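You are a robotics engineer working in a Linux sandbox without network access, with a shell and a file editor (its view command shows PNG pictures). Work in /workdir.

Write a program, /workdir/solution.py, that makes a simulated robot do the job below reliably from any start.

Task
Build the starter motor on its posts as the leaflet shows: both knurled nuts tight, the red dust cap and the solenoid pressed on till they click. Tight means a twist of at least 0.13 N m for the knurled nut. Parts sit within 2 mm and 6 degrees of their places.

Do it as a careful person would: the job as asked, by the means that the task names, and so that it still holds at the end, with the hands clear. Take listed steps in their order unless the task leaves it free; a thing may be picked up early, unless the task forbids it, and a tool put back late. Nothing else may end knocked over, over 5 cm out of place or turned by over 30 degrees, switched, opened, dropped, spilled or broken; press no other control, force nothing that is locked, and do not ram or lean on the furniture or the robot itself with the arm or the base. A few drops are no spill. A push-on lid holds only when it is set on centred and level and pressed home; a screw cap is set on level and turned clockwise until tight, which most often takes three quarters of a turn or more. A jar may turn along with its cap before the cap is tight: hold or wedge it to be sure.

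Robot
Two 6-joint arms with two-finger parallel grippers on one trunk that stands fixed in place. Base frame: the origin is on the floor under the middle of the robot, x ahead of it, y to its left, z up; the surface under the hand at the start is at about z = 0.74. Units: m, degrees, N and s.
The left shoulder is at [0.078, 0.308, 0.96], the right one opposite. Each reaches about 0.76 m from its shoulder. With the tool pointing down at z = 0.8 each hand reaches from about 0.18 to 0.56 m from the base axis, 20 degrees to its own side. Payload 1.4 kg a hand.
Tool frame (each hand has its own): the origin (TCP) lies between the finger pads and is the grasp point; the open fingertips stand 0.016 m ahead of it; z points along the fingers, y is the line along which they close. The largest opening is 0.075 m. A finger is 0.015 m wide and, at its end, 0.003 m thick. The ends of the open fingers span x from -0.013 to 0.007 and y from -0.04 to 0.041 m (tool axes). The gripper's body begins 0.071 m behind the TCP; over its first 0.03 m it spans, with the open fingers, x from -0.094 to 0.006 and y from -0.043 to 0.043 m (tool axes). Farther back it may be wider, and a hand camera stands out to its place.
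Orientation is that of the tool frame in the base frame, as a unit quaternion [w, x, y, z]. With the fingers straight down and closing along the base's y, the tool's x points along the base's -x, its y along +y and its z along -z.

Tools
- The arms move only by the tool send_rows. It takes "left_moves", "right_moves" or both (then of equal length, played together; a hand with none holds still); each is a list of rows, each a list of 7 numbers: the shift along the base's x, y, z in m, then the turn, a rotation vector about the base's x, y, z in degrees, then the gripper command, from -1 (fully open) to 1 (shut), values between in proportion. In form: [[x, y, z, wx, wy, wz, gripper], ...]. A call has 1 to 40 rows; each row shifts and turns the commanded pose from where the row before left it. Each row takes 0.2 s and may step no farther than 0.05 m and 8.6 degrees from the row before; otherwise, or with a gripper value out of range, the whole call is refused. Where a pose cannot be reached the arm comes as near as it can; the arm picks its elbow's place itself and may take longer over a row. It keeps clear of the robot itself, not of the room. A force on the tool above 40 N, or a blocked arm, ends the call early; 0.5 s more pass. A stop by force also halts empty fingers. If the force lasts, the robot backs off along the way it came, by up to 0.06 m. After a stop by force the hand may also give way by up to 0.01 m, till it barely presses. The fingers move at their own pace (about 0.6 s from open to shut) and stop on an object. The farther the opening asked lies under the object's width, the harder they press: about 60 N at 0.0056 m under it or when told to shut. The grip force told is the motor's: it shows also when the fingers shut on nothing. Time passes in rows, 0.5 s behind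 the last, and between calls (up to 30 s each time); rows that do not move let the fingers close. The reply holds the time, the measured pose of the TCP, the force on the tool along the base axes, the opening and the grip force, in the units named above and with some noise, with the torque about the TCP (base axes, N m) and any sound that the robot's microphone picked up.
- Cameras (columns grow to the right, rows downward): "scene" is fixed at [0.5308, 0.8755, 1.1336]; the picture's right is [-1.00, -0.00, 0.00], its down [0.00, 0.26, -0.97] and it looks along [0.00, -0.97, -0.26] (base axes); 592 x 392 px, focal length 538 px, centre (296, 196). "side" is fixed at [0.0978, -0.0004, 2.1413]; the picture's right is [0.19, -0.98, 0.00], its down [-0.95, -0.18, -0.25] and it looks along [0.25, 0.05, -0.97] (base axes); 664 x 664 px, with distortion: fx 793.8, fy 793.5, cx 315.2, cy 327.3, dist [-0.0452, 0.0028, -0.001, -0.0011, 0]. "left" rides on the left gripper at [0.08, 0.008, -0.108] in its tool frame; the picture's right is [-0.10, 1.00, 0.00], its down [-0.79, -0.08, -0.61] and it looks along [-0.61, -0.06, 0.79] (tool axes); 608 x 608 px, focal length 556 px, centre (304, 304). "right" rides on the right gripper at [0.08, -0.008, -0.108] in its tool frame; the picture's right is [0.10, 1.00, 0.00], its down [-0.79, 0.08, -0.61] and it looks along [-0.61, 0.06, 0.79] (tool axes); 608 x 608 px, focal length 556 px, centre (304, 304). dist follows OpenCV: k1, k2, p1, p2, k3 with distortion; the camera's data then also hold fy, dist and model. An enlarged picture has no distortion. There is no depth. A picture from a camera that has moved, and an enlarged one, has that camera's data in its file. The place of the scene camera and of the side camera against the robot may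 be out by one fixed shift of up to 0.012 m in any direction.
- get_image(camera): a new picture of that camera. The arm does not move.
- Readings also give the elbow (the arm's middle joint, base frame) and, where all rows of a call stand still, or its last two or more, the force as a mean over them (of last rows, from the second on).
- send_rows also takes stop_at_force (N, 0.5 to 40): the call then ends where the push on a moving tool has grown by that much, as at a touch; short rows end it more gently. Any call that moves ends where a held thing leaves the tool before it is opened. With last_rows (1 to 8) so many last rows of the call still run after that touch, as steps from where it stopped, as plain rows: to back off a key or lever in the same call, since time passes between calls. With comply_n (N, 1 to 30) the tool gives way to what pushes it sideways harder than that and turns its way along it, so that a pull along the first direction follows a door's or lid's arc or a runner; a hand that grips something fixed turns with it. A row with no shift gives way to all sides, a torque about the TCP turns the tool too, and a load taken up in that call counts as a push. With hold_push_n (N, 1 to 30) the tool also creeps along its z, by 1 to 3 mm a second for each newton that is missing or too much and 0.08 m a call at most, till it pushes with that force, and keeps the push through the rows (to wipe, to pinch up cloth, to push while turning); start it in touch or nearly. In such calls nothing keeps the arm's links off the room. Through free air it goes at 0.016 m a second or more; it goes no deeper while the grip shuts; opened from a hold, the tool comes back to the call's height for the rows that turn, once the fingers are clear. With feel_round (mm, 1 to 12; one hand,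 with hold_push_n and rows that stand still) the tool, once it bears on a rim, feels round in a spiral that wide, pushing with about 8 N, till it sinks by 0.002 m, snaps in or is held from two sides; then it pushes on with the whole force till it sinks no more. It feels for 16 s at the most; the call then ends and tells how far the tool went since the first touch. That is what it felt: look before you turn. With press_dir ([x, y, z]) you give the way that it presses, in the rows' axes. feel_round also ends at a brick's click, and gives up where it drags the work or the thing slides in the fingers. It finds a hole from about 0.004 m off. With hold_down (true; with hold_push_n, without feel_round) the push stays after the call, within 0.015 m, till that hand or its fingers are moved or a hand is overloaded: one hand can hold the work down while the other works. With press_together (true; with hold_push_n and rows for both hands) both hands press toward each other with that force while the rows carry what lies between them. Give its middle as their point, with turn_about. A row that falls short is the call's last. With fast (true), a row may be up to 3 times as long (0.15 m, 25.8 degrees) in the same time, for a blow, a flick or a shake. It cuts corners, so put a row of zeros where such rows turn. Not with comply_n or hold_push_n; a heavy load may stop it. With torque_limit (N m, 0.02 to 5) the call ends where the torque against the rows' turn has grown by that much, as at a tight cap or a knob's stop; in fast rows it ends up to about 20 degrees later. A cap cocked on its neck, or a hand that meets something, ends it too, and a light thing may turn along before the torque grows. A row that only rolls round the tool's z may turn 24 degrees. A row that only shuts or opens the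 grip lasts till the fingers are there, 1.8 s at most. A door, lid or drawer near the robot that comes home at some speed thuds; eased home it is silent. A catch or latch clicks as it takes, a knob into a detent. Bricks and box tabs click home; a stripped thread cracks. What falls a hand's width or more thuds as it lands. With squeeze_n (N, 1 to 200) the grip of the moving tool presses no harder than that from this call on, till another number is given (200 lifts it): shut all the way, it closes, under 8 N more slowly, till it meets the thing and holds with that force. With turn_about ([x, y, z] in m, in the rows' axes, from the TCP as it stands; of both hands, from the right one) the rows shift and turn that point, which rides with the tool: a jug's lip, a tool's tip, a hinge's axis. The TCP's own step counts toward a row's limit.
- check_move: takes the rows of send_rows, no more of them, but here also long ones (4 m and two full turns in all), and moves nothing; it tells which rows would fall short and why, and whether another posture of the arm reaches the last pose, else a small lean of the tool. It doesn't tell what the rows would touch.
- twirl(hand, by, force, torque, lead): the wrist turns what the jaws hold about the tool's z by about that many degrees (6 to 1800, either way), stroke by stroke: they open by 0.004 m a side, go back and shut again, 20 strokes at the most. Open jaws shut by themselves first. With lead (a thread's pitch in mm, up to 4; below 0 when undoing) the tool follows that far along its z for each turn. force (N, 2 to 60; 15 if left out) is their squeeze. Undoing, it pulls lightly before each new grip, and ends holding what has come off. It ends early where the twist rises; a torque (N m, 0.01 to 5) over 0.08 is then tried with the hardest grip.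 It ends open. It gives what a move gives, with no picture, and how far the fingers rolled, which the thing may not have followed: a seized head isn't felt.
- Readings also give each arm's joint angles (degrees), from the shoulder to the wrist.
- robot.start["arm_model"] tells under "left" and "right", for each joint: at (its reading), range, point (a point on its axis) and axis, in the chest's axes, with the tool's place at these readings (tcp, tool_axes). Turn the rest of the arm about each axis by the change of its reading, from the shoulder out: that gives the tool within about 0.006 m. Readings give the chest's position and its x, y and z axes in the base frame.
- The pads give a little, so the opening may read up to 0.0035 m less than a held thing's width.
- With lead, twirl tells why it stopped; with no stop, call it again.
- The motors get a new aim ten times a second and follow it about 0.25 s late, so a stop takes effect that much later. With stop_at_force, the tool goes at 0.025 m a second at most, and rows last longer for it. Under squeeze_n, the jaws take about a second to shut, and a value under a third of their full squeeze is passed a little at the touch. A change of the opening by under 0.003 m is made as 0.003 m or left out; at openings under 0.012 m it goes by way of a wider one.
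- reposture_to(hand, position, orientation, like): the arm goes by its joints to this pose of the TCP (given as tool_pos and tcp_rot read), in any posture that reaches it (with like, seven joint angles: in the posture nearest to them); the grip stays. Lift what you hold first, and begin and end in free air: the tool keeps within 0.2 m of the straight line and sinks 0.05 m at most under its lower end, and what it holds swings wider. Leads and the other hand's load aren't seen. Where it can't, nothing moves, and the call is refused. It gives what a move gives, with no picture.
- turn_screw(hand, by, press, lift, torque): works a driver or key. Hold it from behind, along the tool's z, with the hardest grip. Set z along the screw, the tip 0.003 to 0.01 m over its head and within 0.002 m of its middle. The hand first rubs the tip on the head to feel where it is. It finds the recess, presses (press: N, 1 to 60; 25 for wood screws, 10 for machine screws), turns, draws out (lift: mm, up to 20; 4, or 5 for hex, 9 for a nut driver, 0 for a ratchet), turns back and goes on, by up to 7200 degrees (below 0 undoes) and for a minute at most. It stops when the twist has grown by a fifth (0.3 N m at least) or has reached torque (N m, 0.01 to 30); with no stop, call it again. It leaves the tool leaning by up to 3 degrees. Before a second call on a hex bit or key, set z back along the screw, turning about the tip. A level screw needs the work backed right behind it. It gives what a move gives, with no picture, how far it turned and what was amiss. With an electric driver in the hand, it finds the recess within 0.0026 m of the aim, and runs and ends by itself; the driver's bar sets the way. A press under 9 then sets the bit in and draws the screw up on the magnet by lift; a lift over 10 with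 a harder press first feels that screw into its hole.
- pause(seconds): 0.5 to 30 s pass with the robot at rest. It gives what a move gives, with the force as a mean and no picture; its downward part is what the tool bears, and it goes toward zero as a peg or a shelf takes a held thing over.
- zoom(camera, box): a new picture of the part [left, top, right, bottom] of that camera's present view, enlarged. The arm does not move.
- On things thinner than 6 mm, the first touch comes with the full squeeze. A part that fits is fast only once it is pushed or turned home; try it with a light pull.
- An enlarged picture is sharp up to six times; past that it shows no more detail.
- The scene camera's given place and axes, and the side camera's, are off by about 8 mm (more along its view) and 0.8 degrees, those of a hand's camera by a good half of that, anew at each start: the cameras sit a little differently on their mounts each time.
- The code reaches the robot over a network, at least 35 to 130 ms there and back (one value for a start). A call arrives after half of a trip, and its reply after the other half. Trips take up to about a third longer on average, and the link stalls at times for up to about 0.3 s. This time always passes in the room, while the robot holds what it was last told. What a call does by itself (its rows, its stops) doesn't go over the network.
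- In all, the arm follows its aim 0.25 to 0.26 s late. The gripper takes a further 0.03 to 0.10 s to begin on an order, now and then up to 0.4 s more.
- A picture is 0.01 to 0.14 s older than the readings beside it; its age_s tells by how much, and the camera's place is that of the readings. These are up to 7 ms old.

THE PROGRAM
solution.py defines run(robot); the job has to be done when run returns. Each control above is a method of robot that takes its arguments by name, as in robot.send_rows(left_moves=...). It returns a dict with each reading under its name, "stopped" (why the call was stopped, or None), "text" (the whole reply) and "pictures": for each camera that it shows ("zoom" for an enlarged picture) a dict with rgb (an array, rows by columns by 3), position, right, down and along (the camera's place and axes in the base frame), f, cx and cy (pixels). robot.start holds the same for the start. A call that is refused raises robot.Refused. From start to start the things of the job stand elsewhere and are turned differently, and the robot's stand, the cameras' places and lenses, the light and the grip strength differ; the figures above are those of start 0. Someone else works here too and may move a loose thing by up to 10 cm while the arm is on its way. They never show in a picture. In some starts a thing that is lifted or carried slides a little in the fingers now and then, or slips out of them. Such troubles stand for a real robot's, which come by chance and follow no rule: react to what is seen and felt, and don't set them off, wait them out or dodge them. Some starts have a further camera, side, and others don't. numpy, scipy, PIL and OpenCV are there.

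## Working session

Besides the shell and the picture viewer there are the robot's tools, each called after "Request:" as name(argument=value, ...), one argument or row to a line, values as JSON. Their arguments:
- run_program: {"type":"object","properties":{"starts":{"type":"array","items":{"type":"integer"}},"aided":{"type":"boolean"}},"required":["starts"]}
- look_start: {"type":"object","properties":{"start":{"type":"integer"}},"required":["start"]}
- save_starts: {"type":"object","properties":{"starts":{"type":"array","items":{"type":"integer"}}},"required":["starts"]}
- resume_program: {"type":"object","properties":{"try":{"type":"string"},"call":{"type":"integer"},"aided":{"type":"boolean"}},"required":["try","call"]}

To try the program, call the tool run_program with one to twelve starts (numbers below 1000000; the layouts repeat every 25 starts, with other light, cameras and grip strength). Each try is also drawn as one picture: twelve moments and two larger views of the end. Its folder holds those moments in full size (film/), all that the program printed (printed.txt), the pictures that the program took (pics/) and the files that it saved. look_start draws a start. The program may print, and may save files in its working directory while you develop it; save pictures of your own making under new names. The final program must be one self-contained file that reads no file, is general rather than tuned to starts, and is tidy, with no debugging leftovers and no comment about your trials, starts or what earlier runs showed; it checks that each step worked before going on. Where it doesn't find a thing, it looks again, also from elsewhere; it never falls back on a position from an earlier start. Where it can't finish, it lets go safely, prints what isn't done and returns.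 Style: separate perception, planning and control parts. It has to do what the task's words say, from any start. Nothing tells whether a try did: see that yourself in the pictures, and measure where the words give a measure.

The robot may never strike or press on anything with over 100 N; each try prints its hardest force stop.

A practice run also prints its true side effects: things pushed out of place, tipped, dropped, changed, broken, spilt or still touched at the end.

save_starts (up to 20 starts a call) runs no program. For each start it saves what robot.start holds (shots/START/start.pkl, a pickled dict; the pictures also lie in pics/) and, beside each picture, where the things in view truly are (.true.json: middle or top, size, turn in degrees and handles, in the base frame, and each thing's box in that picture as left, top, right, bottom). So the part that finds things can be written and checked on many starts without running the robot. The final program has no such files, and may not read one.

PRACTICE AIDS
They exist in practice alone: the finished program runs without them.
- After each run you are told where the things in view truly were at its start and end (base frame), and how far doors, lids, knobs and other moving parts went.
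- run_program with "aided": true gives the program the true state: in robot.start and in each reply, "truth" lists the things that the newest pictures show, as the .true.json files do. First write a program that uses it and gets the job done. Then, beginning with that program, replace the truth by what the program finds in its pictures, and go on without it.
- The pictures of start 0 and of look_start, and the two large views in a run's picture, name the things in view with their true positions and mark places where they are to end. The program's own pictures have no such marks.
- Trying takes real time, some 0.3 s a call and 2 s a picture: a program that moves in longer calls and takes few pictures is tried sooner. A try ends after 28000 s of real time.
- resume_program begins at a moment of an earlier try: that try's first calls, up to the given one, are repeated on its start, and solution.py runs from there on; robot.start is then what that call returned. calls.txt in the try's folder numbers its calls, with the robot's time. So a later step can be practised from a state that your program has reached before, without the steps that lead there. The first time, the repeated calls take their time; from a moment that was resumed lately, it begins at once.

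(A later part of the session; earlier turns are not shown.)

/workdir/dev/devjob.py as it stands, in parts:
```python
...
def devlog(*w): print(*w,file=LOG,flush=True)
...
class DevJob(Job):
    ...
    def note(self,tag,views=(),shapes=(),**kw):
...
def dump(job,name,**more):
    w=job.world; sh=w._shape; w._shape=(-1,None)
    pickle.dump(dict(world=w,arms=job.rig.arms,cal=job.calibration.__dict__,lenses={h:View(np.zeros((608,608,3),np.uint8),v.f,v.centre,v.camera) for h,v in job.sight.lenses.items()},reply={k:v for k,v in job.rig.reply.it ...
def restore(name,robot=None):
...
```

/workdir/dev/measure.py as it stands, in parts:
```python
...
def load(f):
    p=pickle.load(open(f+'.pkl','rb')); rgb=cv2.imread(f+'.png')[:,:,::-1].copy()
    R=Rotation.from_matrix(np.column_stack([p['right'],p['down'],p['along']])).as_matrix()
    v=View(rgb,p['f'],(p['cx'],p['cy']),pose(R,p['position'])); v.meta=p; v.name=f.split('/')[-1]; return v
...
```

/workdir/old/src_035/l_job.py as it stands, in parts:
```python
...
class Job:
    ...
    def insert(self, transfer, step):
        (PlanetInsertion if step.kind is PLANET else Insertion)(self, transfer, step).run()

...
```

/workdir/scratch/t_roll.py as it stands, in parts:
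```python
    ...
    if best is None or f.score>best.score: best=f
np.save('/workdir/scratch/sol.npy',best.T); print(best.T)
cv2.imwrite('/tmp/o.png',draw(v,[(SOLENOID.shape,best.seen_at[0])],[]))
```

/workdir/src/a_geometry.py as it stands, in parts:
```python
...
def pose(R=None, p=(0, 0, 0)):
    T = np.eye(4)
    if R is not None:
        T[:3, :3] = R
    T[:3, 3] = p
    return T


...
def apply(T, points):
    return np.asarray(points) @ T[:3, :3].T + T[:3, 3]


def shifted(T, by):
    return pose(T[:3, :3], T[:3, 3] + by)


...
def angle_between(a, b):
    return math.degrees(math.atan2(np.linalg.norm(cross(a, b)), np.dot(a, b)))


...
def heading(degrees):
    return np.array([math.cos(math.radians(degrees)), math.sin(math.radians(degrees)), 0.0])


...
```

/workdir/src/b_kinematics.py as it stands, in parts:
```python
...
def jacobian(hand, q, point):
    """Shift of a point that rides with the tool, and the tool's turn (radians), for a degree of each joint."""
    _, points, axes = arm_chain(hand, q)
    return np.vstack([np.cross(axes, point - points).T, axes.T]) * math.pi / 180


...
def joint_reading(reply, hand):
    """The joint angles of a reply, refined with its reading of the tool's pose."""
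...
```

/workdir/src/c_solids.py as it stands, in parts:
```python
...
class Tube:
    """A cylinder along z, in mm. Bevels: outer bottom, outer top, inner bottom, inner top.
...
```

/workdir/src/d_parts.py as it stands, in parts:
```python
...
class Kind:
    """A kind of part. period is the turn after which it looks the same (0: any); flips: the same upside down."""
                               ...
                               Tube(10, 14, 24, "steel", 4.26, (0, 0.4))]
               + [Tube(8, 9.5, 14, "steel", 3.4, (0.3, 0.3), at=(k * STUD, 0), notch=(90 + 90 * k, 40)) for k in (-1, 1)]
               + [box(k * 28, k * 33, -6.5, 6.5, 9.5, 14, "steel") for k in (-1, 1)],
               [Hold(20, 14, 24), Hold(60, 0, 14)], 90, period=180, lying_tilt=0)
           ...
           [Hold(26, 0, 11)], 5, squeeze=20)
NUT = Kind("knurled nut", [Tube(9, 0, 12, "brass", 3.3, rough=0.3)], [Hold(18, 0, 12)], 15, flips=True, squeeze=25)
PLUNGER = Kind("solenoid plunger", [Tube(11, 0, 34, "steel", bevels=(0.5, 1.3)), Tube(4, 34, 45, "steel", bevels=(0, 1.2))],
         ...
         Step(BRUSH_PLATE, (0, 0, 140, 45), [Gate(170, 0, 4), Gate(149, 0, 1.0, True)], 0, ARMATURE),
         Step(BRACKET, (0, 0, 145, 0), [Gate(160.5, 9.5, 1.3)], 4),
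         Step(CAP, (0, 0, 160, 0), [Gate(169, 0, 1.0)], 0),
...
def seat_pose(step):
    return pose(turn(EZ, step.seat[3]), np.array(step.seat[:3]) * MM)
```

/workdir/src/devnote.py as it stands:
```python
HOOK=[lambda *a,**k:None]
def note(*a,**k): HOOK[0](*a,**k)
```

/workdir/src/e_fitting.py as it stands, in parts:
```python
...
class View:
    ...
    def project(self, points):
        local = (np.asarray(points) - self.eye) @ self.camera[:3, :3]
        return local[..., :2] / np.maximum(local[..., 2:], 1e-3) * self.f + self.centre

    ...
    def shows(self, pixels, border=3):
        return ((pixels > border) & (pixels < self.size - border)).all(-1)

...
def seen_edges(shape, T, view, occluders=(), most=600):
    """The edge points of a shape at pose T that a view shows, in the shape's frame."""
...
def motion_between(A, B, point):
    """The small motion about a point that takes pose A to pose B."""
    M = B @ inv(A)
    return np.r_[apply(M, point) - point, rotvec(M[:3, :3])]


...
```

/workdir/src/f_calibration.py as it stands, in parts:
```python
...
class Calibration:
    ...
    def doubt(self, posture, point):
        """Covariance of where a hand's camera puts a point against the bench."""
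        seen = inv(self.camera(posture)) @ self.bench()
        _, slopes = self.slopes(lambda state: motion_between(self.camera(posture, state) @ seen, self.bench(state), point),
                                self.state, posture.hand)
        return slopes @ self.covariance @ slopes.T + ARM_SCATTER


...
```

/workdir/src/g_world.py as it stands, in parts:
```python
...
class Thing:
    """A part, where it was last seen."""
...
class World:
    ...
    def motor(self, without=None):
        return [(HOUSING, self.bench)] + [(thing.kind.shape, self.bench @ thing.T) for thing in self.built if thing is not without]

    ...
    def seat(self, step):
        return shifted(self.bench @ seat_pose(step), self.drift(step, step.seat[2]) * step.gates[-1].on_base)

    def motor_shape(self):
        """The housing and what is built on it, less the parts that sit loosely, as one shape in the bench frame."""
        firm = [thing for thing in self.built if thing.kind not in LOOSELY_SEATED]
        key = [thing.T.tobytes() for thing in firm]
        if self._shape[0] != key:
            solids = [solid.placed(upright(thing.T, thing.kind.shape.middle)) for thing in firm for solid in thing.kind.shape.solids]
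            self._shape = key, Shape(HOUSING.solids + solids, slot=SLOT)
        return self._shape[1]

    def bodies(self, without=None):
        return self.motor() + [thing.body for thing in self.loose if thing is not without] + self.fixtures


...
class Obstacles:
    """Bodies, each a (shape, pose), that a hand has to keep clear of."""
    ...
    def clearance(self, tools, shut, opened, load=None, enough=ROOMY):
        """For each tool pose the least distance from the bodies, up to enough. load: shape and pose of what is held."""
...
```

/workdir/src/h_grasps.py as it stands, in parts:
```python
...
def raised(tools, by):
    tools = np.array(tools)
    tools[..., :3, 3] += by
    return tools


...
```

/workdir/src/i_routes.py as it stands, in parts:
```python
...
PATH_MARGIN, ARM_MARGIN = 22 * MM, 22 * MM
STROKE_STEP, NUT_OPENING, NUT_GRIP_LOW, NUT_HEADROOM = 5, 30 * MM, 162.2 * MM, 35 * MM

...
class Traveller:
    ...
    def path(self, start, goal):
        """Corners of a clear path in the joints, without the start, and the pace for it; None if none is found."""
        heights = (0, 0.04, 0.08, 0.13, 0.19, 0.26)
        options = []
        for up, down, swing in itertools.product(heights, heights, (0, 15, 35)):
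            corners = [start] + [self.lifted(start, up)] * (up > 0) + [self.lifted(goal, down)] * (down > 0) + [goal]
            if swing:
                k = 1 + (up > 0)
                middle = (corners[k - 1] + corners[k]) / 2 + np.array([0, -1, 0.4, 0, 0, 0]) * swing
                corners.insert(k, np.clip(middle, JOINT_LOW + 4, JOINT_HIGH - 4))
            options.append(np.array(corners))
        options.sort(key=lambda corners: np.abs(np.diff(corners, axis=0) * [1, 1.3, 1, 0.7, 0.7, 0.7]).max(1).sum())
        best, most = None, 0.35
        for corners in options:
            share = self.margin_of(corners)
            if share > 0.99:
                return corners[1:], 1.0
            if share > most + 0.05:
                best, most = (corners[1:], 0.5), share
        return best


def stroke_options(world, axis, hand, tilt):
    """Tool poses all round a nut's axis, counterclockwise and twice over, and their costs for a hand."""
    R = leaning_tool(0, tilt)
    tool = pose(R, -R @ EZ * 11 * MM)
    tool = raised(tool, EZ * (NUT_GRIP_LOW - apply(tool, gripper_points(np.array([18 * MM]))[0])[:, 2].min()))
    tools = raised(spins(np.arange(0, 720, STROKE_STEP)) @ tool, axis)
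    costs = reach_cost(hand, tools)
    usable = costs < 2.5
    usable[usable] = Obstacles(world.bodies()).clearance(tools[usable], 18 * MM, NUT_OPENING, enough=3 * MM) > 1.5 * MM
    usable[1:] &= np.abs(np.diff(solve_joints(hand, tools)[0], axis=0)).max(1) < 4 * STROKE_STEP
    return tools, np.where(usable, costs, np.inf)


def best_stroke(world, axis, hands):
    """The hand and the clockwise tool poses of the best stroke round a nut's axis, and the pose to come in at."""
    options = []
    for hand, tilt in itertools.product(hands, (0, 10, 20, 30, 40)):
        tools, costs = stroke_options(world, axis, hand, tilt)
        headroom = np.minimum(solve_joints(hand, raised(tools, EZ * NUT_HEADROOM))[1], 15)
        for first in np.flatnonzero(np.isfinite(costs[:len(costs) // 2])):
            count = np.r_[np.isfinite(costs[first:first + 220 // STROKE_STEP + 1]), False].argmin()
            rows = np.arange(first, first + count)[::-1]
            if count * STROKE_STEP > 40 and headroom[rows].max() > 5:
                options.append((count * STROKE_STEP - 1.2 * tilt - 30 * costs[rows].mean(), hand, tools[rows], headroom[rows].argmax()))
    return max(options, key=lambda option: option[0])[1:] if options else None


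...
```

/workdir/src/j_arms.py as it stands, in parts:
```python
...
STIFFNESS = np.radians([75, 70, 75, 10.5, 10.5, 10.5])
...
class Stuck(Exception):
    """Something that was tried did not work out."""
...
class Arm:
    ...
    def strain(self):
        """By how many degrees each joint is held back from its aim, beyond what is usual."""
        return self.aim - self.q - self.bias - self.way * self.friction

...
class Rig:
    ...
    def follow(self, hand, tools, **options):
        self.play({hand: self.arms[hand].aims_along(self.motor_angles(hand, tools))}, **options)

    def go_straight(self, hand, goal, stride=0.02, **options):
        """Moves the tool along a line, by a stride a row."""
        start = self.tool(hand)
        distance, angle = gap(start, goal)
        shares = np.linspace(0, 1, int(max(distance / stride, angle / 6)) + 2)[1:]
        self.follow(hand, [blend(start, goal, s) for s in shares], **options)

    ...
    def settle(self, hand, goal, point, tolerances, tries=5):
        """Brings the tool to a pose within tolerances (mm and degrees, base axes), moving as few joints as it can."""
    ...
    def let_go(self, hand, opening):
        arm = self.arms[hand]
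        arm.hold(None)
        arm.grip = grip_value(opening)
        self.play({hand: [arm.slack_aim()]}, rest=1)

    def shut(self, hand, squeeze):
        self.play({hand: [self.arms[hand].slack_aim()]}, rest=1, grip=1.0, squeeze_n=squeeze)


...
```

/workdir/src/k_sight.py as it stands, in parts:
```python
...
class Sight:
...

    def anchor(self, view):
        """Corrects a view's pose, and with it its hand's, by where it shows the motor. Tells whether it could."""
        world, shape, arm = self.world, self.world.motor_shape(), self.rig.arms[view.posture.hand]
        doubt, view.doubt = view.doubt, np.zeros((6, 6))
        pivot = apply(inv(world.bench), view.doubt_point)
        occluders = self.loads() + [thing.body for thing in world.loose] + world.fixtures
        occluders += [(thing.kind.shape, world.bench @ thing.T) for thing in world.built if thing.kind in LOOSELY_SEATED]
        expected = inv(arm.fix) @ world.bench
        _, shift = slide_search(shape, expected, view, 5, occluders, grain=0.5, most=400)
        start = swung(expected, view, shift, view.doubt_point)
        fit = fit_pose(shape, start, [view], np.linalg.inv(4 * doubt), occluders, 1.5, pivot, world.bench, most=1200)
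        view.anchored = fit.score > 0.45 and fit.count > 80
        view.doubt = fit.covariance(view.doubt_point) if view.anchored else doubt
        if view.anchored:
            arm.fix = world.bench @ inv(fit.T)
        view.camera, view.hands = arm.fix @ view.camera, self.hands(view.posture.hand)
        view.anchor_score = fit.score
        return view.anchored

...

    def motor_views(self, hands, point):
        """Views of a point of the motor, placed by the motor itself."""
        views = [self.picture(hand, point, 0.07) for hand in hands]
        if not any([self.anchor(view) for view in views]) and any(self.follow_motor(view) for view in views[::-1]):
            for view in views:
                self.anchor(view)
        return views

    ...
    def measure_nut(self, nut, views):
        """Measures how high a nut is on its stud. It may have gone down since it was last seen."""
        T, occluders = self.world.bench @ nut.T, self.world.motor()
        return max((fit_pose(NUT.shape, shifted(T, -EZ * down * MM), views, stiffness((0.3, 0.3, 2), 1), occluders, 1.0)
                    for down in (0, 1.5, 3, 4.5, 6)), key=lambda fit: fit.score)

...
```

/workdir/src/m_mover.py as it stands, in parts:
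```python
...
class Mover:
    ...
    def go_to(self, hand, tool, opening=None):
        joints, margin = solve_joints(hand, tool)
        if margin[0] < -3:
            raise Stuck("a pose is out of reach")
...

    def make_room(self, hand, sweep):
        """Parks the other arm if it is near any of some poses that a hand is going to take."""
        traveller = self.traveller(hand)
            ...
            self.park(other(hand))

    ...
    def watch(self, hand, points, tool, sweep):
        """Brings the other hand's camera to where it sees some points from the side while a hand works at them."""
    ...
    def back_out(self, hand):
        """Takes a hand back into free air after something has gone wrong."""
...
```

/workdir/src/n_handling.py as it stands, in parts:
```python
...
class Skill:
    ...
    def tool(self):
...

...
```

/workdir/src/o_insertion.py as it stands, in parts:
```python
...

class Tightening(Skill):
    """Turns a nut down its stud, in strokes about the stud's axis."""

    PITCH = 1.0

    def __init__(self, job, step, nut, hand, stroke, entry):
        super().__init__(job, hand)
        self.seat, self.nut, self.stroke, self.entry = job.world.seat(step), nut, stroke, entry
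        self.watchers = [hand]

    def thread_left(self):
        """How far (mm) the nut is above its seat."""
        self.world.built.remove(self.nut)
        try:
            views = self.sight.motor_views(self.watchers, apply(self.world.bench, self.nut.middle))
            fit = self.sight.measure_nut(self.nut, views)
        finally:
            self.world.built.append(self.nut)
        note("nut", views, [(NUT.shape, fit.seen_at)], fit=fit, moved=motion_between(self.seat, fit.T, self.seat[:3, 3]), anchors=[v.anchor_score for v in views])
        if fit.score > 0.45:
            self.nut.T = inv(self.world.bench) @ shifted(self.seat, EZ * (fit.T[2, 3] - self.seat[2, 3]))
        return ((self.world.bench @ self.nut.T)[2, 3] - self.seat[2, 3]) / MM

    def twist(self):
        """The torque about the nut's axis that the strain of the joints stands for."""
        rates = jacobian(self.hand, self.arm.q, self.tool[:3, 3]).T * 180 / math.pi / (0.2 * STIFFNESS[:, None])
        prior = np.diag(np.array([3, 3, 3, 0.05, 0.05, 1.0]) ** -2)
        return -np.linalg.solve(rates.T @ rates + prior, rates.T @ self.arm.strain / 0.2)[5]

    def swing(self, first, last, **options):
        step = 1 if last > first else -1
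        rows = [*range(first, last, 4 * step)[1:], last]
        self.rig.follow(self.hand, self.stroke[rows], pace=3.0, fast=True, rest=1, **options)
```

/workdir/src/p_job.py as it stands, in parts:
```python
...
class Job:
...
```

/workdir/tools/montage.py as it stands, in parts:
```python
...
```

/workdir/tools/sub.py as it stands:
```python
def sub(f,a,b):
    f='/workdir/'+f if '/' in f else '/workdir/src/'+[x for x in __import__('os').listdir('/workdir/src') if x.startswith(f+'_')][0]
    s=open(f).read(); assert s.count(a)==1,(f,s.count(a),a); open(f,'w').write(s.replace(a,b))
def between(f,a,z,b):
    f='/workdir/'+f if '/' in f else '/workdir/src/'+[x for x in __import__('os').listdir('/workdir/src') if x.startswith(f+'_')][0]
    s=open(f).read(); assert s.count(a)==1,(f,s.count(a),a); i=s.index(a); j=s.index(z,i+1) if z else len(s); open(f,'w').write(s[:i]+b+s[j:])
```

```bash
cd /workdir/runs/037_start87; ls film | head -20; python ../../tools/montage.py /tmp/o.png 1 0.8 n/373_nut.jpg n/377_nut.jpg n/358_nut.jpg; python - <<'E'
import pickle,numpy as np
np.set_printoptions(precision=2,suppress=True,linewidth=200)
L=pickle.load(open('log.pkl','rb'))
for e in L:
    r=e['reply']
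    if 't' in r and 1036<r['t']<1084 and e['call']=='send_rows': print(e['n'],r['t'],round(e['real']),len(e['kw'].get('left_moves',[])),r['left_width'],r['left_grasp_force'],r['left_wrist_force'],r['left_torque'],r.get('heard'),np.array(r['left_joint angles']))
E
```

```text
00_772s.png
01_814s.png
02_857s.png
03_857s.png
04_903s.png
05_952s.png
06_1003s.png
07_1058s.png
08_1117s.png
09_1117s.png
10_1176s.png
11_1209s.pngTraceback (most recent call last):
  File "<stdin>", line 3, in <module>
ModuleNotFoundError: No module named 'f_calibration'
```

View /tmp/o.png

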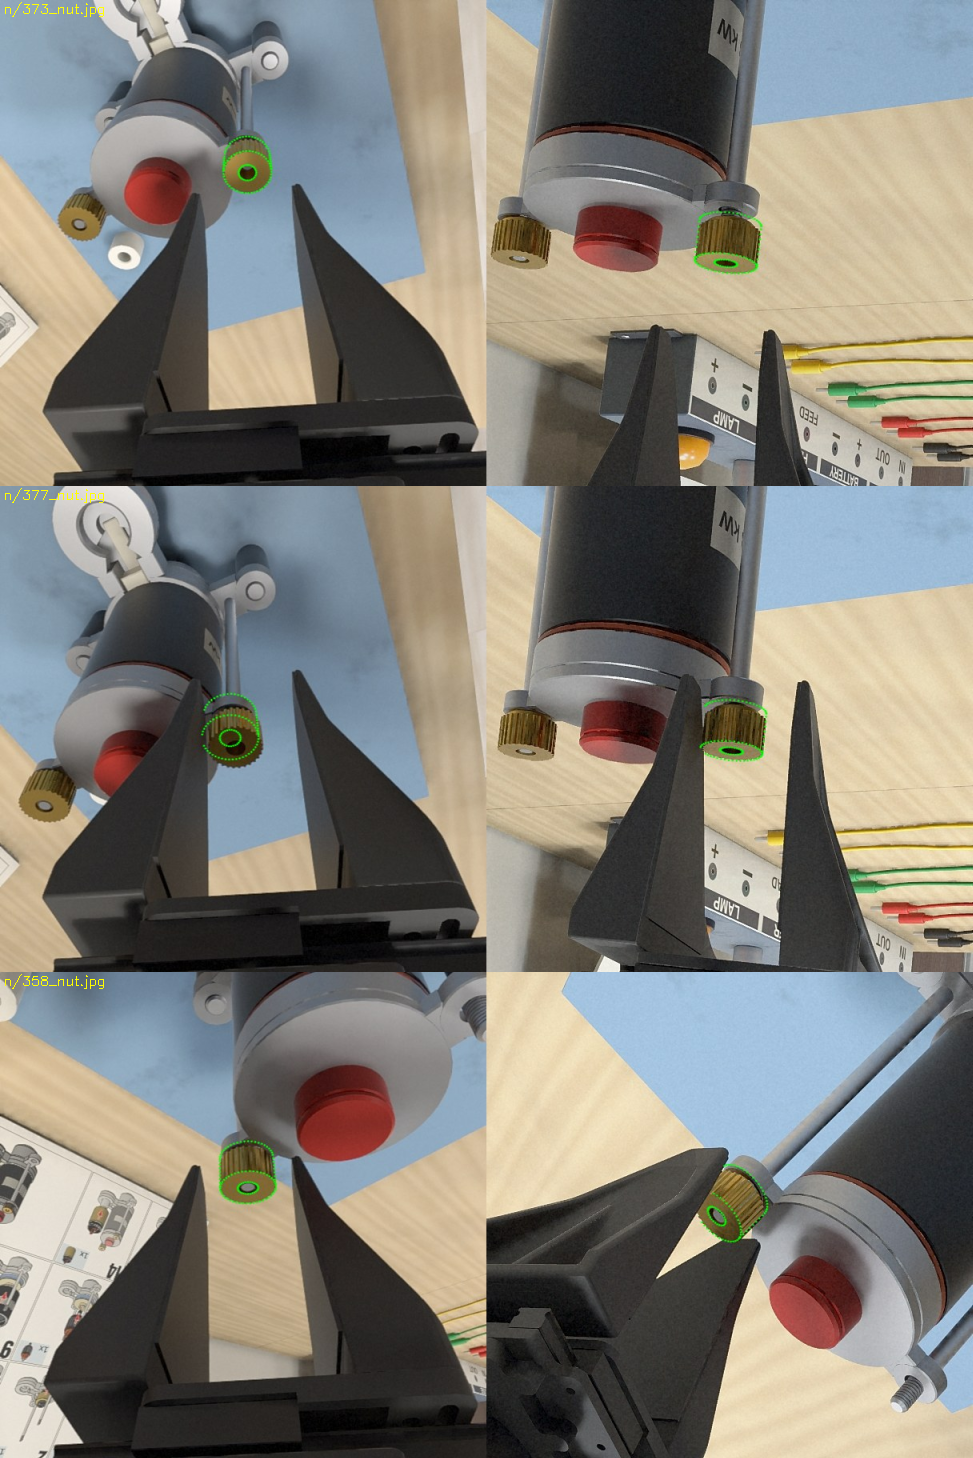

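```bash
cd /tmp; cat > /workdir/scratch/t_nut.py <<'E'
import sys,os; sys.path.insert(0,'/workdir/dev'); os.chdir('/tmp')
from devjob import *
d='/workdir/runs/037_start87/'
L=pickle.load(open(d+'log.pkl','rb'))
job=restore(d+'n/373.pkl'); fix=job.rig.arms['left'].fix; ax=apply(job.world.bench,[-.038,0,.1622])
print('fix',motion_between(np.eye(4),fix,ax)*[1e3,1e3,1e3,57,57,57]); j2=restore(d+'n/377.pkl'); print('fix',motion_between(np.eye(4),j2.rig.arms['left'].fix,ax)*[1e3,1e3,1e3,57,57,57])
for e in L:
    r=e['reply']
    if 't' in r and 1036<r['t']<1084 and e['call']=='send_rows' and 'left_moves' in e['kw']:
        q=joint_reading(r,'left'); T=fix@job.calibration.tool(Posture('left',q,0))
        print(e['n'],r['t'],round(e['real']),len(e['kw'].get('left_moves',[])),r['left_width'],r['left_wrist_force'],r['left_torque'],r.get('heard'),q,(apply(T,[0,0,.016])-ax)*1e3,e['aims']['left'][0]-q)
E
python /workdir/scratch/t_nut.py; cat /workdir/src/b_kinematics.py | head -40
```

```text
fix [ 0.78 -0.84  0.51  0.03 -0.6   0.15]
fix [-1.07 -2.79 -0.83 -0.18 -0.19 -0.3 ]
701 1039.8 1 5 0.03 [-0.3, -0.7, 1.2] [0.07, 0.01, 0.0] None [ 30.1   28.42  80.3   71.28  89.5  107.1 ] [ 2.19  1.99 -0.94] [ 0.01  0.54  0.51 -0.44 -0.17 -0.19]
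702 1041.7 6 2 0.0171 [-1.3, -0.3, -0.3] [-0.03, -0.01, 0.02] None [ 30.23  28.43  80.34  71.52  89.5  106.99] [ 0.45  1.94 -1.25] [-0.    0.19  0.22 -0.52  0.03  0.08]
703 1044.7 15 12 0.0171 [2.9, -2.9, 1.6] [0.07, -0.04, 0.04] None [  42.62   28.97   79.28   72.11   89.03 -100.45] [-1.88 -0.77 -0.72] [-0.13 -0.87  1.01 -1.12  0.13 -0.61]
704 1045.8 5 2 0.0303 [2.6, -3.4, 1.1] [0.09, 0.0, 0.04] None [  42.63   28.95   79.27   72.8    89.1  -100.58] [-3.96  1.29 -0.53] [-0.03 -0.51  0.77 -1.64  0.25 -0.33]
705 1048.8 10 12 0.0303 [4.6, -3.0, 0.9] [-0.02, 0.04, 0.0] None [ 30.77  28.28  80.59  70.61  89.03 107.3 ] [ 0.2  -4.   -0.87] [-0.05 -0.53  0.35  0.16  0.56 -0.  ]
706 1050.8 9 2 0.0171 [2.9, -2.3, 0.6] [0.04, 0.04, -0.02] None [ 30.62  28.3   80.6   70.89  89.01 107.11] [-0.46 -2.52 -1.11] [-0.01 -0.22  0.09  0.06  0.38  0.03]
707 1053.8 16 12 0.0171 [0.9, -1.5, 0.9] [-0.04, -0.06, 0.09] None [  42.39   28.83   79.52   71.6    89.35 -100.51] [ 0.76  0.42 -0.53] [ 0.04 -0.81  0.77 -0.35 -0.2  -0.6 ]
708 1054.9 5 2 0.03 [-1.2, 1.0, 0.1] [-0.03, 0.03, 0.03] None [  42.39   28.37   80.15   71.57   89.4  -100.61] [-1.02  2.18 -0.3 ] [ 0.14 -0.02 -0.12 -0.15 -0.06 -0.34]
709 1057.9 10 12 0.0303 [3.4, -2.1, 2.1] [-0.03, 0.04, -0.01] None [ 30.58  28.24  80.64  70.83  89.02 107.1 ] [-0.16 -2.37 -0.82] [-0.09 -0.57  0.3   0.2   0.57  0.04]
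710 1059.8 8 2 0.0171 [2.7, -2.2, 1.5] [-0.01, 0.07, -0.01] None [ 30.61  28.2   80.7   70.81  89.01 107.11] [-0.46 -2.43 -0.85] [-0.23 -0.2  -0.01  0.39  0.38 -0.12]
711 1062.9 17 12 0.0162 [3.5, -2.8, 1.3] [-0.05, -0.05, 0.04] None [  42.3    29.     79.2    71.99   89.   -100.39] [ 0.07  0.41 -0.55] [ 0.08 -0.98  1.06 -0.59  0.19 -0.73]
712 1063.9 4 2 0.0303 [1.5, -1.6, 1.1] [-0.01, 0.07, 0.01] None [  42.45   28.8    79.47   71.98   89.22 -100.67] [-0.78  0.59 -0.28] [ 0.04 -0.45  0.54 -0.41  0.17 -0.29]
713 1067.0 9 12 0.03 [1.7, -1.9, -1.0] [0.02, 0.04, -0.04] None [ 30.96  28.38  80.92  71.45  87.99 106.52] [-7.49 -4.98 -2.37] [-0.61 -0.71 -0.01 -0.27  1.74  0.56]
716 1069.7 11 2 0.0165 [-2.4, -1.2, 0.6] [-0.11, -0.06, -0.01] None [ 30.9   28.44  80.83  70.53  88.1  106.7 ] [-3.07 -6.73 -2.26] [-0.67 -0.44 -0.16  0.82  1.43  0.23]
717 1072.8 18 12 0.0165 [4.2, -7.2, 0.4] [0.8, 0.27, 1.38] None [ 42.07  29.41  79.11  69.91  89.8  -94.21] [ 6.75  1.04 -1.97] [ 0.24 -1.61  0.91  1.36  0.7  -6.57]
718 1073.8 4 2 0.0297 [3.6, -4.9, 0.2] [0.23, 0.03, 0.94] None [ 41.95  29.09  79.47  70.98  89.84 -95.18] [ 3.17  5.45 -1.59] [ 0.24 -0.96  0.3   0.47  0.46 -5.45]
719 1076.8 9 12 0.0294 [5.5, -4.1, 1.3] [0.0, 0.06, -0.05] None [ 29.73  28.01  80.74  70.91  89.48 107.21] [ 3.6   4.11 -0.06] [ 0.18 -0.7  -0.    0.13  0.25  0.36]
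720 1079.5 4 2 0.0 [-1.8, 0.9, -1.4] [0.02, 0.05, -0.01] None [ 29.73  28.07  80.47  71.68  90.01 107.33] [2.65 6.66 0.23] [ 0.08 -0.43  0.02 -0.47 -0.09  0.08]
721 1082.5 5 12 0.0 [5.5, -4.3, 2.0] [-0.03, 0.01, 0.07] None [  42.06   28.38   79.21   69.31   90.21 -100.99] [13.12 -3.98  5.3 ] [ 0.42 -0.64  0.73  1.97 -0.34  0.21]
722 1083.5 3 2 0.03 [0.7, -0.2, 0.0] [0.03, -0.09, 0.0] None [  42.03   28.44   79.12   71.2    90.37 -101.  ] [7.55 1.94 4.82] [ 0.34 -0.37  0.56  0.25 -0.31  0.37]
from a_geometry import *

HANDS = ("left", "right")
SIDE = {"left": 1.0, "right": -1.0}
SHOULDER = np.array([0.06, 0.3, 0.96])
SHOULDER_OUT, UPPER_ARM, FOREARM, FOREARM_BEND, WRIST_LINK = 0.02, 0.264, 0.25224, 13.76, 0.074
WRIST_IN_TOOL = np.array([-0.044, 0.0, -0.1663])
JOINT_LOW = np.array([-148.0, -88.0, 2.0, -88.0, 2.0, -118.0])
JOINT_HIGH = np.array([173.0, 118.0, 175.0, 88.0, 178.0, 118.0])


def arm_chain(hand, q):
    """Tool pose, and a point on the axis and the axis of each of the six joints."""
    side = SIDE[hand]
    out = heading(-side * q[0])
    normal = cross(EZ, out)

    def leaning(degrees):
        return out * math.sin(math.radians(degrees)) + EZ * math.cos(math.radians(degrees))

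    base = SHOULDER * [1, side, 1]
    shoulder = base + SHOULDER_OUT * out
    elbow = shoulder + UPPER_ARM * leaning(q[1])
    wrist = elbow + FOREARM * leaning(q[1] + q[2] - FOREARM_BEND)
    link = leaning(q[1] + q[2] + q[3])
    hinge = wrist + WRIST_LINK * link
    hinge_axis = side * cross(link, normal)
    R = turn(hinge_axis, q[4] - 90) @ np.column_stack([cross(normal, link), normal, link])
    roll_axis = -side * R[:, 2]
    R = turn(roll_axis, q[5]) @ R
    points = np.array([base, shoulder, elbow, wrist, hinge, hinge])
    axes = np.array([-side * EZ, normal, normal, normal, hinge_axis, roll_axis])
    return pose(R, hinge - R @ WRIST_IN_TOOL), points, axes


def solve_joints(hand, poses):
    """Joint angles for tool poses (n, 4, 4), and by how many degrees each stays inside the joints' ranges."""
    poses = np.asarray(poses).reshape(-1, 4, 4)
    side = SIDE[hand]
    x, z = poses[:, :3, 0], poses[:, :3, 2]
```

```bash
cd /tmp; cat > /workdir/scratch/t_nut2.py <<'E'
import sys,os; sys.path.insert(0,'/workdir/dev'); os.chdir('/tmp')
from devjob import *
d='/workdir/runs/037_start87/'; ims=[]
for n,k in ((373,1),(372,1),(358,1),(324,1)):
    job=restore(d+'n/%d.pkl'%n); v=job.saved['views'][k]; b=job.world.bench
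    c=v.project(apply(b,[.038,0,.161])); s=5; h=60
    M=np.array([[s,0,-(c[0]-h)*s],[0,s,-(c[1]-h)*s]]); im=cv2.warpAffine(v.rgb[:,:,::-1].copy(),M,(2*h*s,2*h*s),flags=cv2.INTER_CUBIC)
    im=(255*(im/255.)**.7).astype(np.uint8)
    for sh,T,col in ((BRACKET.shape,b@seat_pose(STEPS[11]),(0,255,0)),(NUT.shape,b@seat_pose(STEPS[13]),(255,0,255))):
        for u in v.project(apply(T,seen_edges(sh,T,v,[],most=3000)[0])): cv2.circle(im,tuple((M@[*(u-.5),1]).astype(int)),2,col,-1)
    ims.append(im)
cv2.imwrite('/tmp/o.png',np.vstack([np.hstack(ims[:2]),np.hstack(ims[2:])]))
E
python /workdir/scratch/t_nut2.py
```

```text
(no output)
```

View /tmp/o.png

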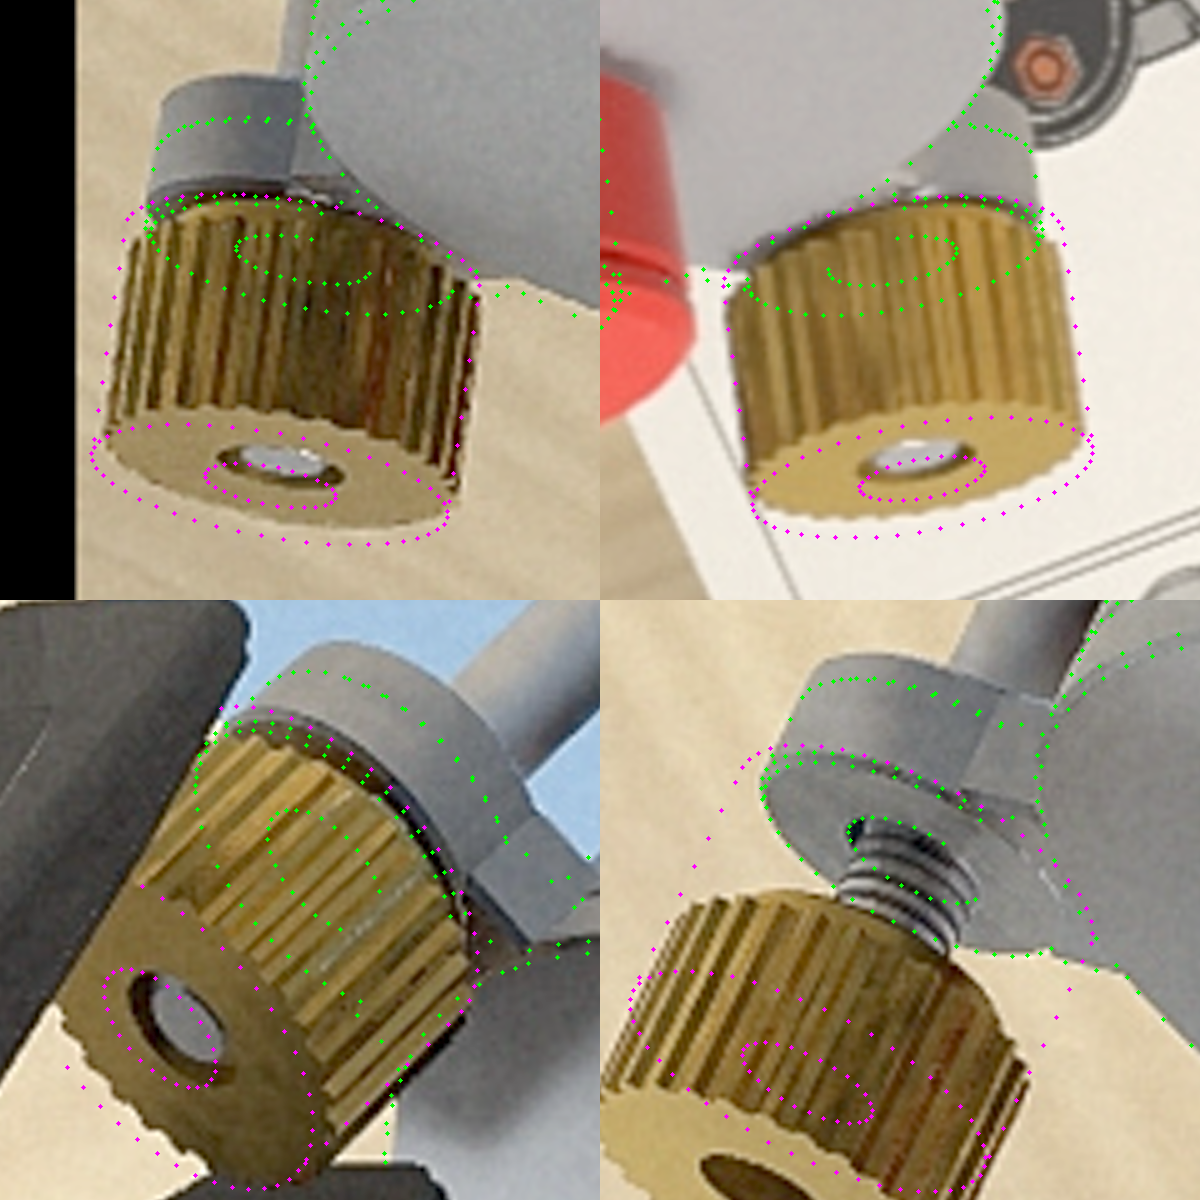

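```bash
cd /tmp; cat > /workdir/scratch/t_nut3.py <<'E'
import sys,os,json; sys.path.insert(0,'/workdir/dev'); os.chdir('/tmp')
from devjob import *
for s in (14,17,22,6,1):
    t=json.load(open(glob.glob(f'/workdir/shots/{s}/pics/*scene.true.json')[0])); t=t if isinstance(t,list) else t.get('things',t)
    print(s,[{k:x for k,x in e.items() if k in('centre','size','tilt','foot_top_z')} for e in t if 'nut' in e['name']])
job=restore('/workdir/runs/036_start14/survey.pkl'); rows=[]
for p in ((.275,-.082,.746),(.319,.044,.758)):
    ims=[]
    for v in job.saved['views']:
        c=v.project(np.array(p)); s=5; h=24
        if v.shows(c,20) and c[1]<330:
            M=np.array([[s,0,-(c[0]-h)*s],[0,s,-(c[1]-h)*s]]); ims.append(cv2.warpAffine(v.rgb[:,:,::-1].copy(),M,(2*h*s,2*h*s),flags=cv2.INTER_CUBIC))
    rows.append(np.hstack((ims*4)[:4]))
cv2.imwrite('/tmp/o.png',np.vstack(rows))
E
python /workdir/scratch/t_nut3.py; ls /workdir/runs/009_start1/ph | grep -i nut
```

```text
14 [{'centre': [0.275, -0.082, 0.746], 'size': [0.018, 0.018, 0.012], 'tilt': 180, 'foot_top_z': [0.74, 0.752]}, {'centre': [0.319, 0.044, 0.758], 'size': [0.018, 0.018, 0.012], 'tilt': 0, 'foot_top_z': [0.752, 0.764]}]
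17 [{'centre': [0.269, -0.043, 0.758], 'size': [0.018, 0.018, 0.012], 'tilt': 0, 'foot_top_z': [0.752, 0.764]}, {'centre': [0.225, 0.207, 0.746], 'size': [0.018, 0.018, 0.012], 'tilt': 180, 'foot_top_z': [0.74, 0.752]}]
22 [{'centre': [0.273, -0.141, 0.746], 'size': [0.018, 0.018, 0.012], 'tilt': 180, 'foot_top_z': [0.74, 0.752]}, {'centre': [0.263, 0.121, 0.746], 'size': [0.018, 0.018, 0.012], 'tilt': 0, 'foot_top_z': [0.74, 0.752]}]
6 [{'centre': [0.565, -0.147, 0.758], 'size': [0.018, 0.018, 0.012], 'tilt': 0, 'foot_top_z': [0.752, 0.764]}, {'centre': [0.324, -0.2, 0.748], 'size': [0.018, 0.018, 0.012], 'tilt': 90, 'foot_top_z': [0.737, 0.76]}]
1 [{'centre': [0.638, -0.268, 0.746], 'size': [0.018, 0.018, 0.012], 'tilt': 0, 'foot_top_z': [0.74, 0.752]}, {'centre': [0.309, 0.032, 0.758], 'size': [0.018, 0.018, 0.012], 'tilt': 0, 'foot_top_z': [0.752, 0.764]}]
knurled_nut14_right0.pkl
knurled_nut14_right0.png
knurled_nut14_right0_full.pkl
knurled_nut14_right0_full.png
knurled_nut14_right1.pkl
knurled_nut14_right1.png
knurled_nut14_right1_full.pkl
knurled_nut14_right1_full.png
knurled_nut14_right2.pkl
knurled_nut14_right2.png
knurled_nut14_right2_full.pkl
knurled_nut14_right2_full.png
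```

View /tmp/o.png

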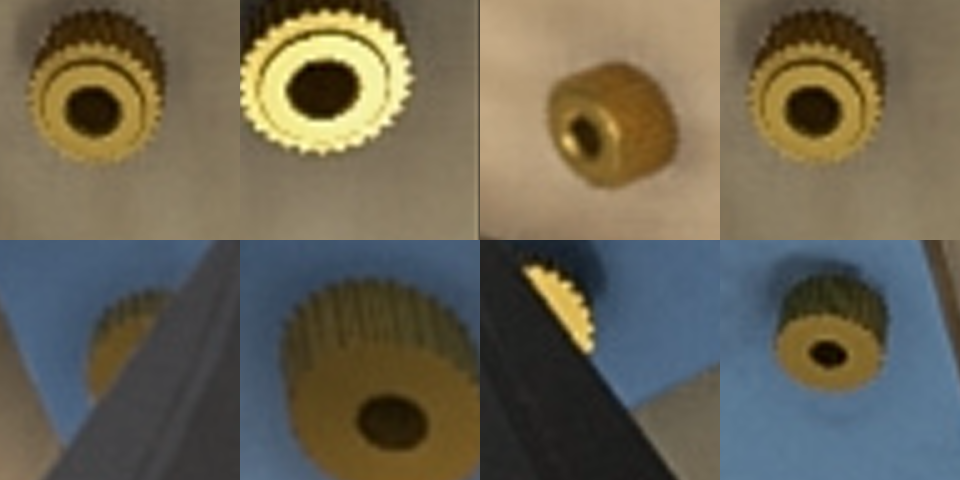

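```bash
cd /workdir; python - <<'E'
import sys; sys.path.insert(0,'tools')
from sub import *
sub('d','''NUT = Kind("knurled nut", [Tube(9, 0, 12, "brass", 3.3, rough=0.3)], [Hold(18, 0, 12)], 15, flips=True, squeeze=25)''',
'''NUT = Kind("knurled nut", [Tube(6.8, 0, 1.2, "brass", 3.3, (0, 0, 1.1)), Tube(8.85, 1.2, 12, "brass", 3.2, rough=0.25)],
           [Hold(18, 1, 12)], 15, squeeze=25)''')
sub('d','Tube(8, 9.5, 14, "steel"','Tube(8, 7, 14, "steel"')
sub('d','-6.5, 6.5, 9.5, 14,','-6.5, 6.5, 7, 14,')
sub('d','Gate(160.5, 9.5, 1.3)','Gate(163, 7, 1.3)')
sub('i','162.2 * MM','164 * MM')
sub('i','tool = pose(R, -R @ EZ * 11 * MM)','tool = pose(R, -R @ [-1.5, 0, 12] * MM)')
sub('k','view.anchored = fit.score > 0.45 and','view.anchored = fit.score > 0.52 and')
between('o','class Tightening(Skill):',None,'''class Tightening(Skill):
    """Turns a nut down its stud, in strokes about the stud's axis. Heights are in mm above the nut's seat."""

    PITCH, TIGHT, TOUCHING = 1.0, 0.32, 0.2

    def __init__(self, job, step, nut):
        self.seat, self.nut = job.world.seat(step), nut
        self.axis = np.r_[self.seat[:2, 3], job.world.board_top]
        plan = best_stroke(job.world, self.axis, nut)
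        if plan is None:
            raise Stuck("there is no way to turn the nut")
        hand, self.stroke, self.entry = plan
        super().__init__(job, hand)
        self.watchers, self.height, self.at = [hand], 0.0, self.entry

    def tools(self, rows, lift=0.0):
        return raised(self.stroke[rows], np.multiply.outer(self.height + lift, EZ * MM))

    def look(self):
        views = self.sight.motor_views(self.watchers, apply(self.world.bench, self.nut.middle), without=self.nut)
        fit = self.sight.measure_nut(self.nut, views)
        note("nut", views, [(NUT.shape, fit.seen_at)], fit=fit, moved=motion_between(self.seat, fit.T, self.seat[:3, 3]), anchors=np.array([v.anchor_score for v in views]))
        if fit.score > 0.5 and any(view.anchored for view in views):
            self.height = (fit.T[2, 3] - self.seat[2, 3]) / MM
            self.nut.T = inv(self.world.bench) @ shifted(self.seat, EZ * self.height * MM)

    def twist(self):
        """The torque about the nut's axis that the strain of the joints stands for."""
        rates = jacobian(self.hand, self.arm.q, self.tool[:3, 3]).T * 180 / math.pi / (0.2 * STIFFNESS[:, None])
        prior = np.diag(np.array([3, 3, 3, 0.05, 0.05, 1.0]) ** -2)
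        return -np.linalg.solve(rates.T @ rates + prior, rates.T @ self.arm.strain / 0.2)[5]

    def swing(self, to, lift=0.0, **options):
        """Turns the hand to a pose of the stroke, rising on the way by lift."""
        if to != self.at:
            rows = [*range(self.at, to, 4 if to > self.at else -4)[1:], to]
            self.rig.follow(self.hand, self.tools(rows, lift * (np.array(rows) != to)), pace=3.0, fast=True, rest=1, **options)
            self.at = to

    def take_hold(self, squeeze):
        self.swing(0, lift=3, free=True)
        self.rig.settle(self.hand, self.tools(0), EZ * 12 * MM, (2.2, 2.2, 1.3, 3, 3, 5), 4)
        self.rig.shut(self.hand, squeeze)
        if abs(self.arm.width - 16.6 * MM) > 2 * MM:
            raise Stuck("the grip has missed the nut")

    def turn(self, rows):
        """Turns the nut on by some poses of the stroke, and tells the twist there."""
        to = min(self.at + rows, len(self.stroke) - 1)
        self.height -= (to - self.at) * STROKE_STEP / 360 * self.PITCH
        self.swing(to)
        note("turn", at=to, h=round(self.height, 2), w=self.arm.width, twist=round(self.twist(), 3), s6=round(self.arm.strain[5], 2), miss=motion_between(self.tool, self.tools(to), self.axis + EZ * 0.167), T=self.rig.reply[self.hand + "_torque"], heard=self.rig.heard)
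        return self.twist()

    def approach(self):
        above = raised(self.stroke[self.entry], EZ * NUT_HEADROOM)
        sweep = np.r_[self.stroke[::6], self.stroke[-1:], above[None]]
        self.mover.make_room(self.hand, sweep)
        self.mover.go_to(self.hand, above, NUT_OPENING)
        points = self.seat[:3, 3] + np.array([heading(a) * 10 + EZ * z for a in range(0, 360, 45) for z in (2, 11)]) * MM
        self.watchers = self.mover.watch(self.hand, points, self.stroke[0], sweep)
        self.look()
        self.rig.settle(self.hand, above, EZ * 12 * MM, (2.5, 2.5, 5, 3, 3, 5), 3)
        self.arm.exit = [above[:3, 3]]
        self.rig.go_straight(self.hand, self.tools(self.entry), 0.012, rest=2, free=True)

    def run_down(self):
        """Spins the nut in whole strokes with a light grip, until it is near its seat."""
        for stroke in range(40):
            rows = int((self.height + 0.2) / self.PITCH * 360 / STROKE_STEP)
            if rows < 12:
                return
            self.take_hold(10)
            twist = self.turn(rows)
            self.rig.let_go(self.hand, NUT_OPENING)
            if stroke % 4 == 3 or rows <= self.at or twist > self.TOUCHING:
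                self.swing(0, lift=3, free=True)
                self.look()
            if twist > self.TOUCHING and self.height < 1:
                return

    def pull_tight(self):
        """Turns the nut in short steps until the twist has risen. Tells whether it did."""
        for stroke in range(10):
            self.take_hold(20 + 5 * (stroke // 2))
            twist = 0.0
            while twist < self.TIGHT and self.at < len(self.stroke) - 1:
                twist = self.turn(3 if twist < self.TOUCHING else 1)
            self.rig.let_go(self.hand, NUT_OPENING)
            self.swing(0, lift=3, free=True)
            self.look()
            if twist >= self.TIGHT and self.height < 0.8:
                return True
        return False

    def run(self):
        self.approach()
        self.run_down()
        tight = self.pull_tight()
        self.swing(self.entry, lift=3, free=True)
        self.rig.go_straight(self.hand, raised(self.stroke[self.entry], EZ * NUT_HEADROOM), 0.012)
        self.arm.exit = []
        if not tight:
            raise Stuck("the nut does not get tight")
''')
sub('i','def stroke_options(world, axis, hand, tilt):','def stroke_options(obstacles, axis, hand, tilt):')
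sub('i','Obstacles(world.bodies()).clearance(tools[usable]','obstacles.clearance(tools[usable]')
sub('i','def best_stroke(world, axis, hands):','def best_stroke(world, axis, nut):')
sub('i','''    options = []
    for hand, tilt in itertools.product(hands, (0, 10, 20, 30, 40)):
        tools, costs = stroke_options(world, axis, hand, tilt)''','''    options, obstacles = [], Obstacles(world.bodies(without=nut))
    for hand, tilt in itertools.product(HANDS, (0, 10, 20, 30, 40)):
        tools, costs = stroke_options(obstacles, axis, hand, tilt)''')
sub('g','return self.motor() + [thing.body','return self.motor(without) + [thing.body')
sub('g','''    def motor_shape(self):''','''    def motor_shape(self, without=None):''')
sub('g','if thing.kind not in LOOSELY_SEATED]\n','if thing.kind not in LOOSELY_SEATED and thing is not without]\n')
sub('k','def anchor(self, view):','def anchor(self, view, without=None):')
sub('k','world, shape, arm = self.world, self.world.motor_shape(), ','world, shape, arm = self.world, self.world.motor_shape(without), ')
sub('k','for thing in world.built if thing.kind in LOOSELY_SEATED]','for thing in world.built\n                      if thing.kind in LOOSELY_SEATED or thing is without]')
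sub('k','''def motor_views(self, hands, point):
        """Views of a point of the motor, placed by the motor itself."""''','''def motor_views(self, hands, point, without=None):
        """Views of a point of the motor, placed by the motor itself, less a part whose place is in doubt."""''')
sub('k','if not any([self.anchor(view) for','if not any([self.anchor(view, without) for')
sub('k','                self.anchor(view)\n','                self.anchor(view, without)\n')
sub('k','T, occluders = self.world.bench @ nut.T, self.world.motor()','T, occluders = self.world.bench @ nut.T, self.world.motor(without=nut)')
E
cat > dev/exp1.py <<'E'
from devjob import *
def strip(job):
    nut=[t for t in job.world.built if t.kind is NUT][1]
    T=Tightening(job,STEPS[14],nut); T.approach()
    for sq in (10,20,30,45,60):
        T.take_hold(sq); note('squeeze',sq=sq)
        for k in (1,1,1,1,2,3,4): T.turn(k)
        job.rig.let_go(T.hand,NUT_OPENING); T.swing(0,lift=3,free=True); T.look()
        if 'crack' in job.rig.heard: break
def build(self,step):
    Job.build(self,step)
    if step.kind is NUT:
        try: Tightening(self,step,self.world.built[-1]).run()
        except Stuck:
            devlog(traceback.format_exc())
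            for h in HANDS:
                self.rig.let_go(h,NUT_OPENING); self.mover.back_out(h)
    if step.kind is SOLENOID: dump(self,'done.pkl',call=self.robot.n); strip(self)
DevJob.build=build
def patch(job):
    for t in job.world.loose:
        if t.kind is SPRING: t.T=shifted(t.T,EZ*.0007)
        if t.kind is SOLENOID: t.T=np.load('/workdir/scratch/sol.npy')
    job.world.built[-1].T=seat_pose(STEPS[12])
E
cat > scratch/t_tight.py <<'E'
import sys,os; sys.path.insert(0,'/workdir/dev'); os.chdir('/tmp')
from exp1 import *
for n,st in ((325,13),(373,14),(358,13)):
    job=restore('/workdir/runs/037_start87/n/%d.pkl'%n); nut=Thing(NUT,shifted(seat_pose(STEPS[st]),EZ*.0055)); job.world.built.append(nut)
    T=Tightening(job,STEPS[st],nut); print(T.hand,len(T.stroke),T.entry,angle_between(-EZ,T.stroke[0][:3,2]),T.tools(0).shape,T.tools([0,4,5],3*np.array([1,1,0]))[:,2,3])
    f=job.sight.measure_nut(nut,job.saved['views']); print(f.scores,motion_between(T.seat,f.T,T.seat[:3,3])*1e3)
E
python scratch/t_tight.py
```

```text
Traceback (most recent call last):
  File "/workdir/scratch/t_tight.py", line 5, in <module>
    T=Tightening(job,STEPS[st],nut); print(T.hand,len(T.stroke),T.entry,angle_between(-EZ,T.stroke[0][:3,2]),T.tools(0).shape,T.tools([0,4,5],3*np.array([1,1,0]))[:,2,3])
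  File "/workdir/src/o_insertion.py", line 235, in __init__
    raise Stuck("there is no way to turn the nut")
j_arms.Stuck: there is no way to turn the nut
```

```bash
cd /workdir; sed -i 's/job.world.built.append(nut)/job.world.built[-1]=nut/' scratch/t_tight.py; python scratch/t_tight.py
```

```text
left 33 8 20.0 (4, 4) [0.94 0.94 0.93]
[0.84 0.8 ] [-0.25  0.1   5.77 -4.09 -0.37  0.5 ]
left 45 0 0.0 (4, 4) [0.94 0.94 0.93]
[0.87 0.86] [-0.28  0.19  4.52 -5.29 -4.08  1.1 ]
left 33 8 20.0 (4, 4) [0.94 0.94 0.93]
[0.89 0.67] [-0.23  0.04 -0.9  -3.42 -3.91  0.16]
```

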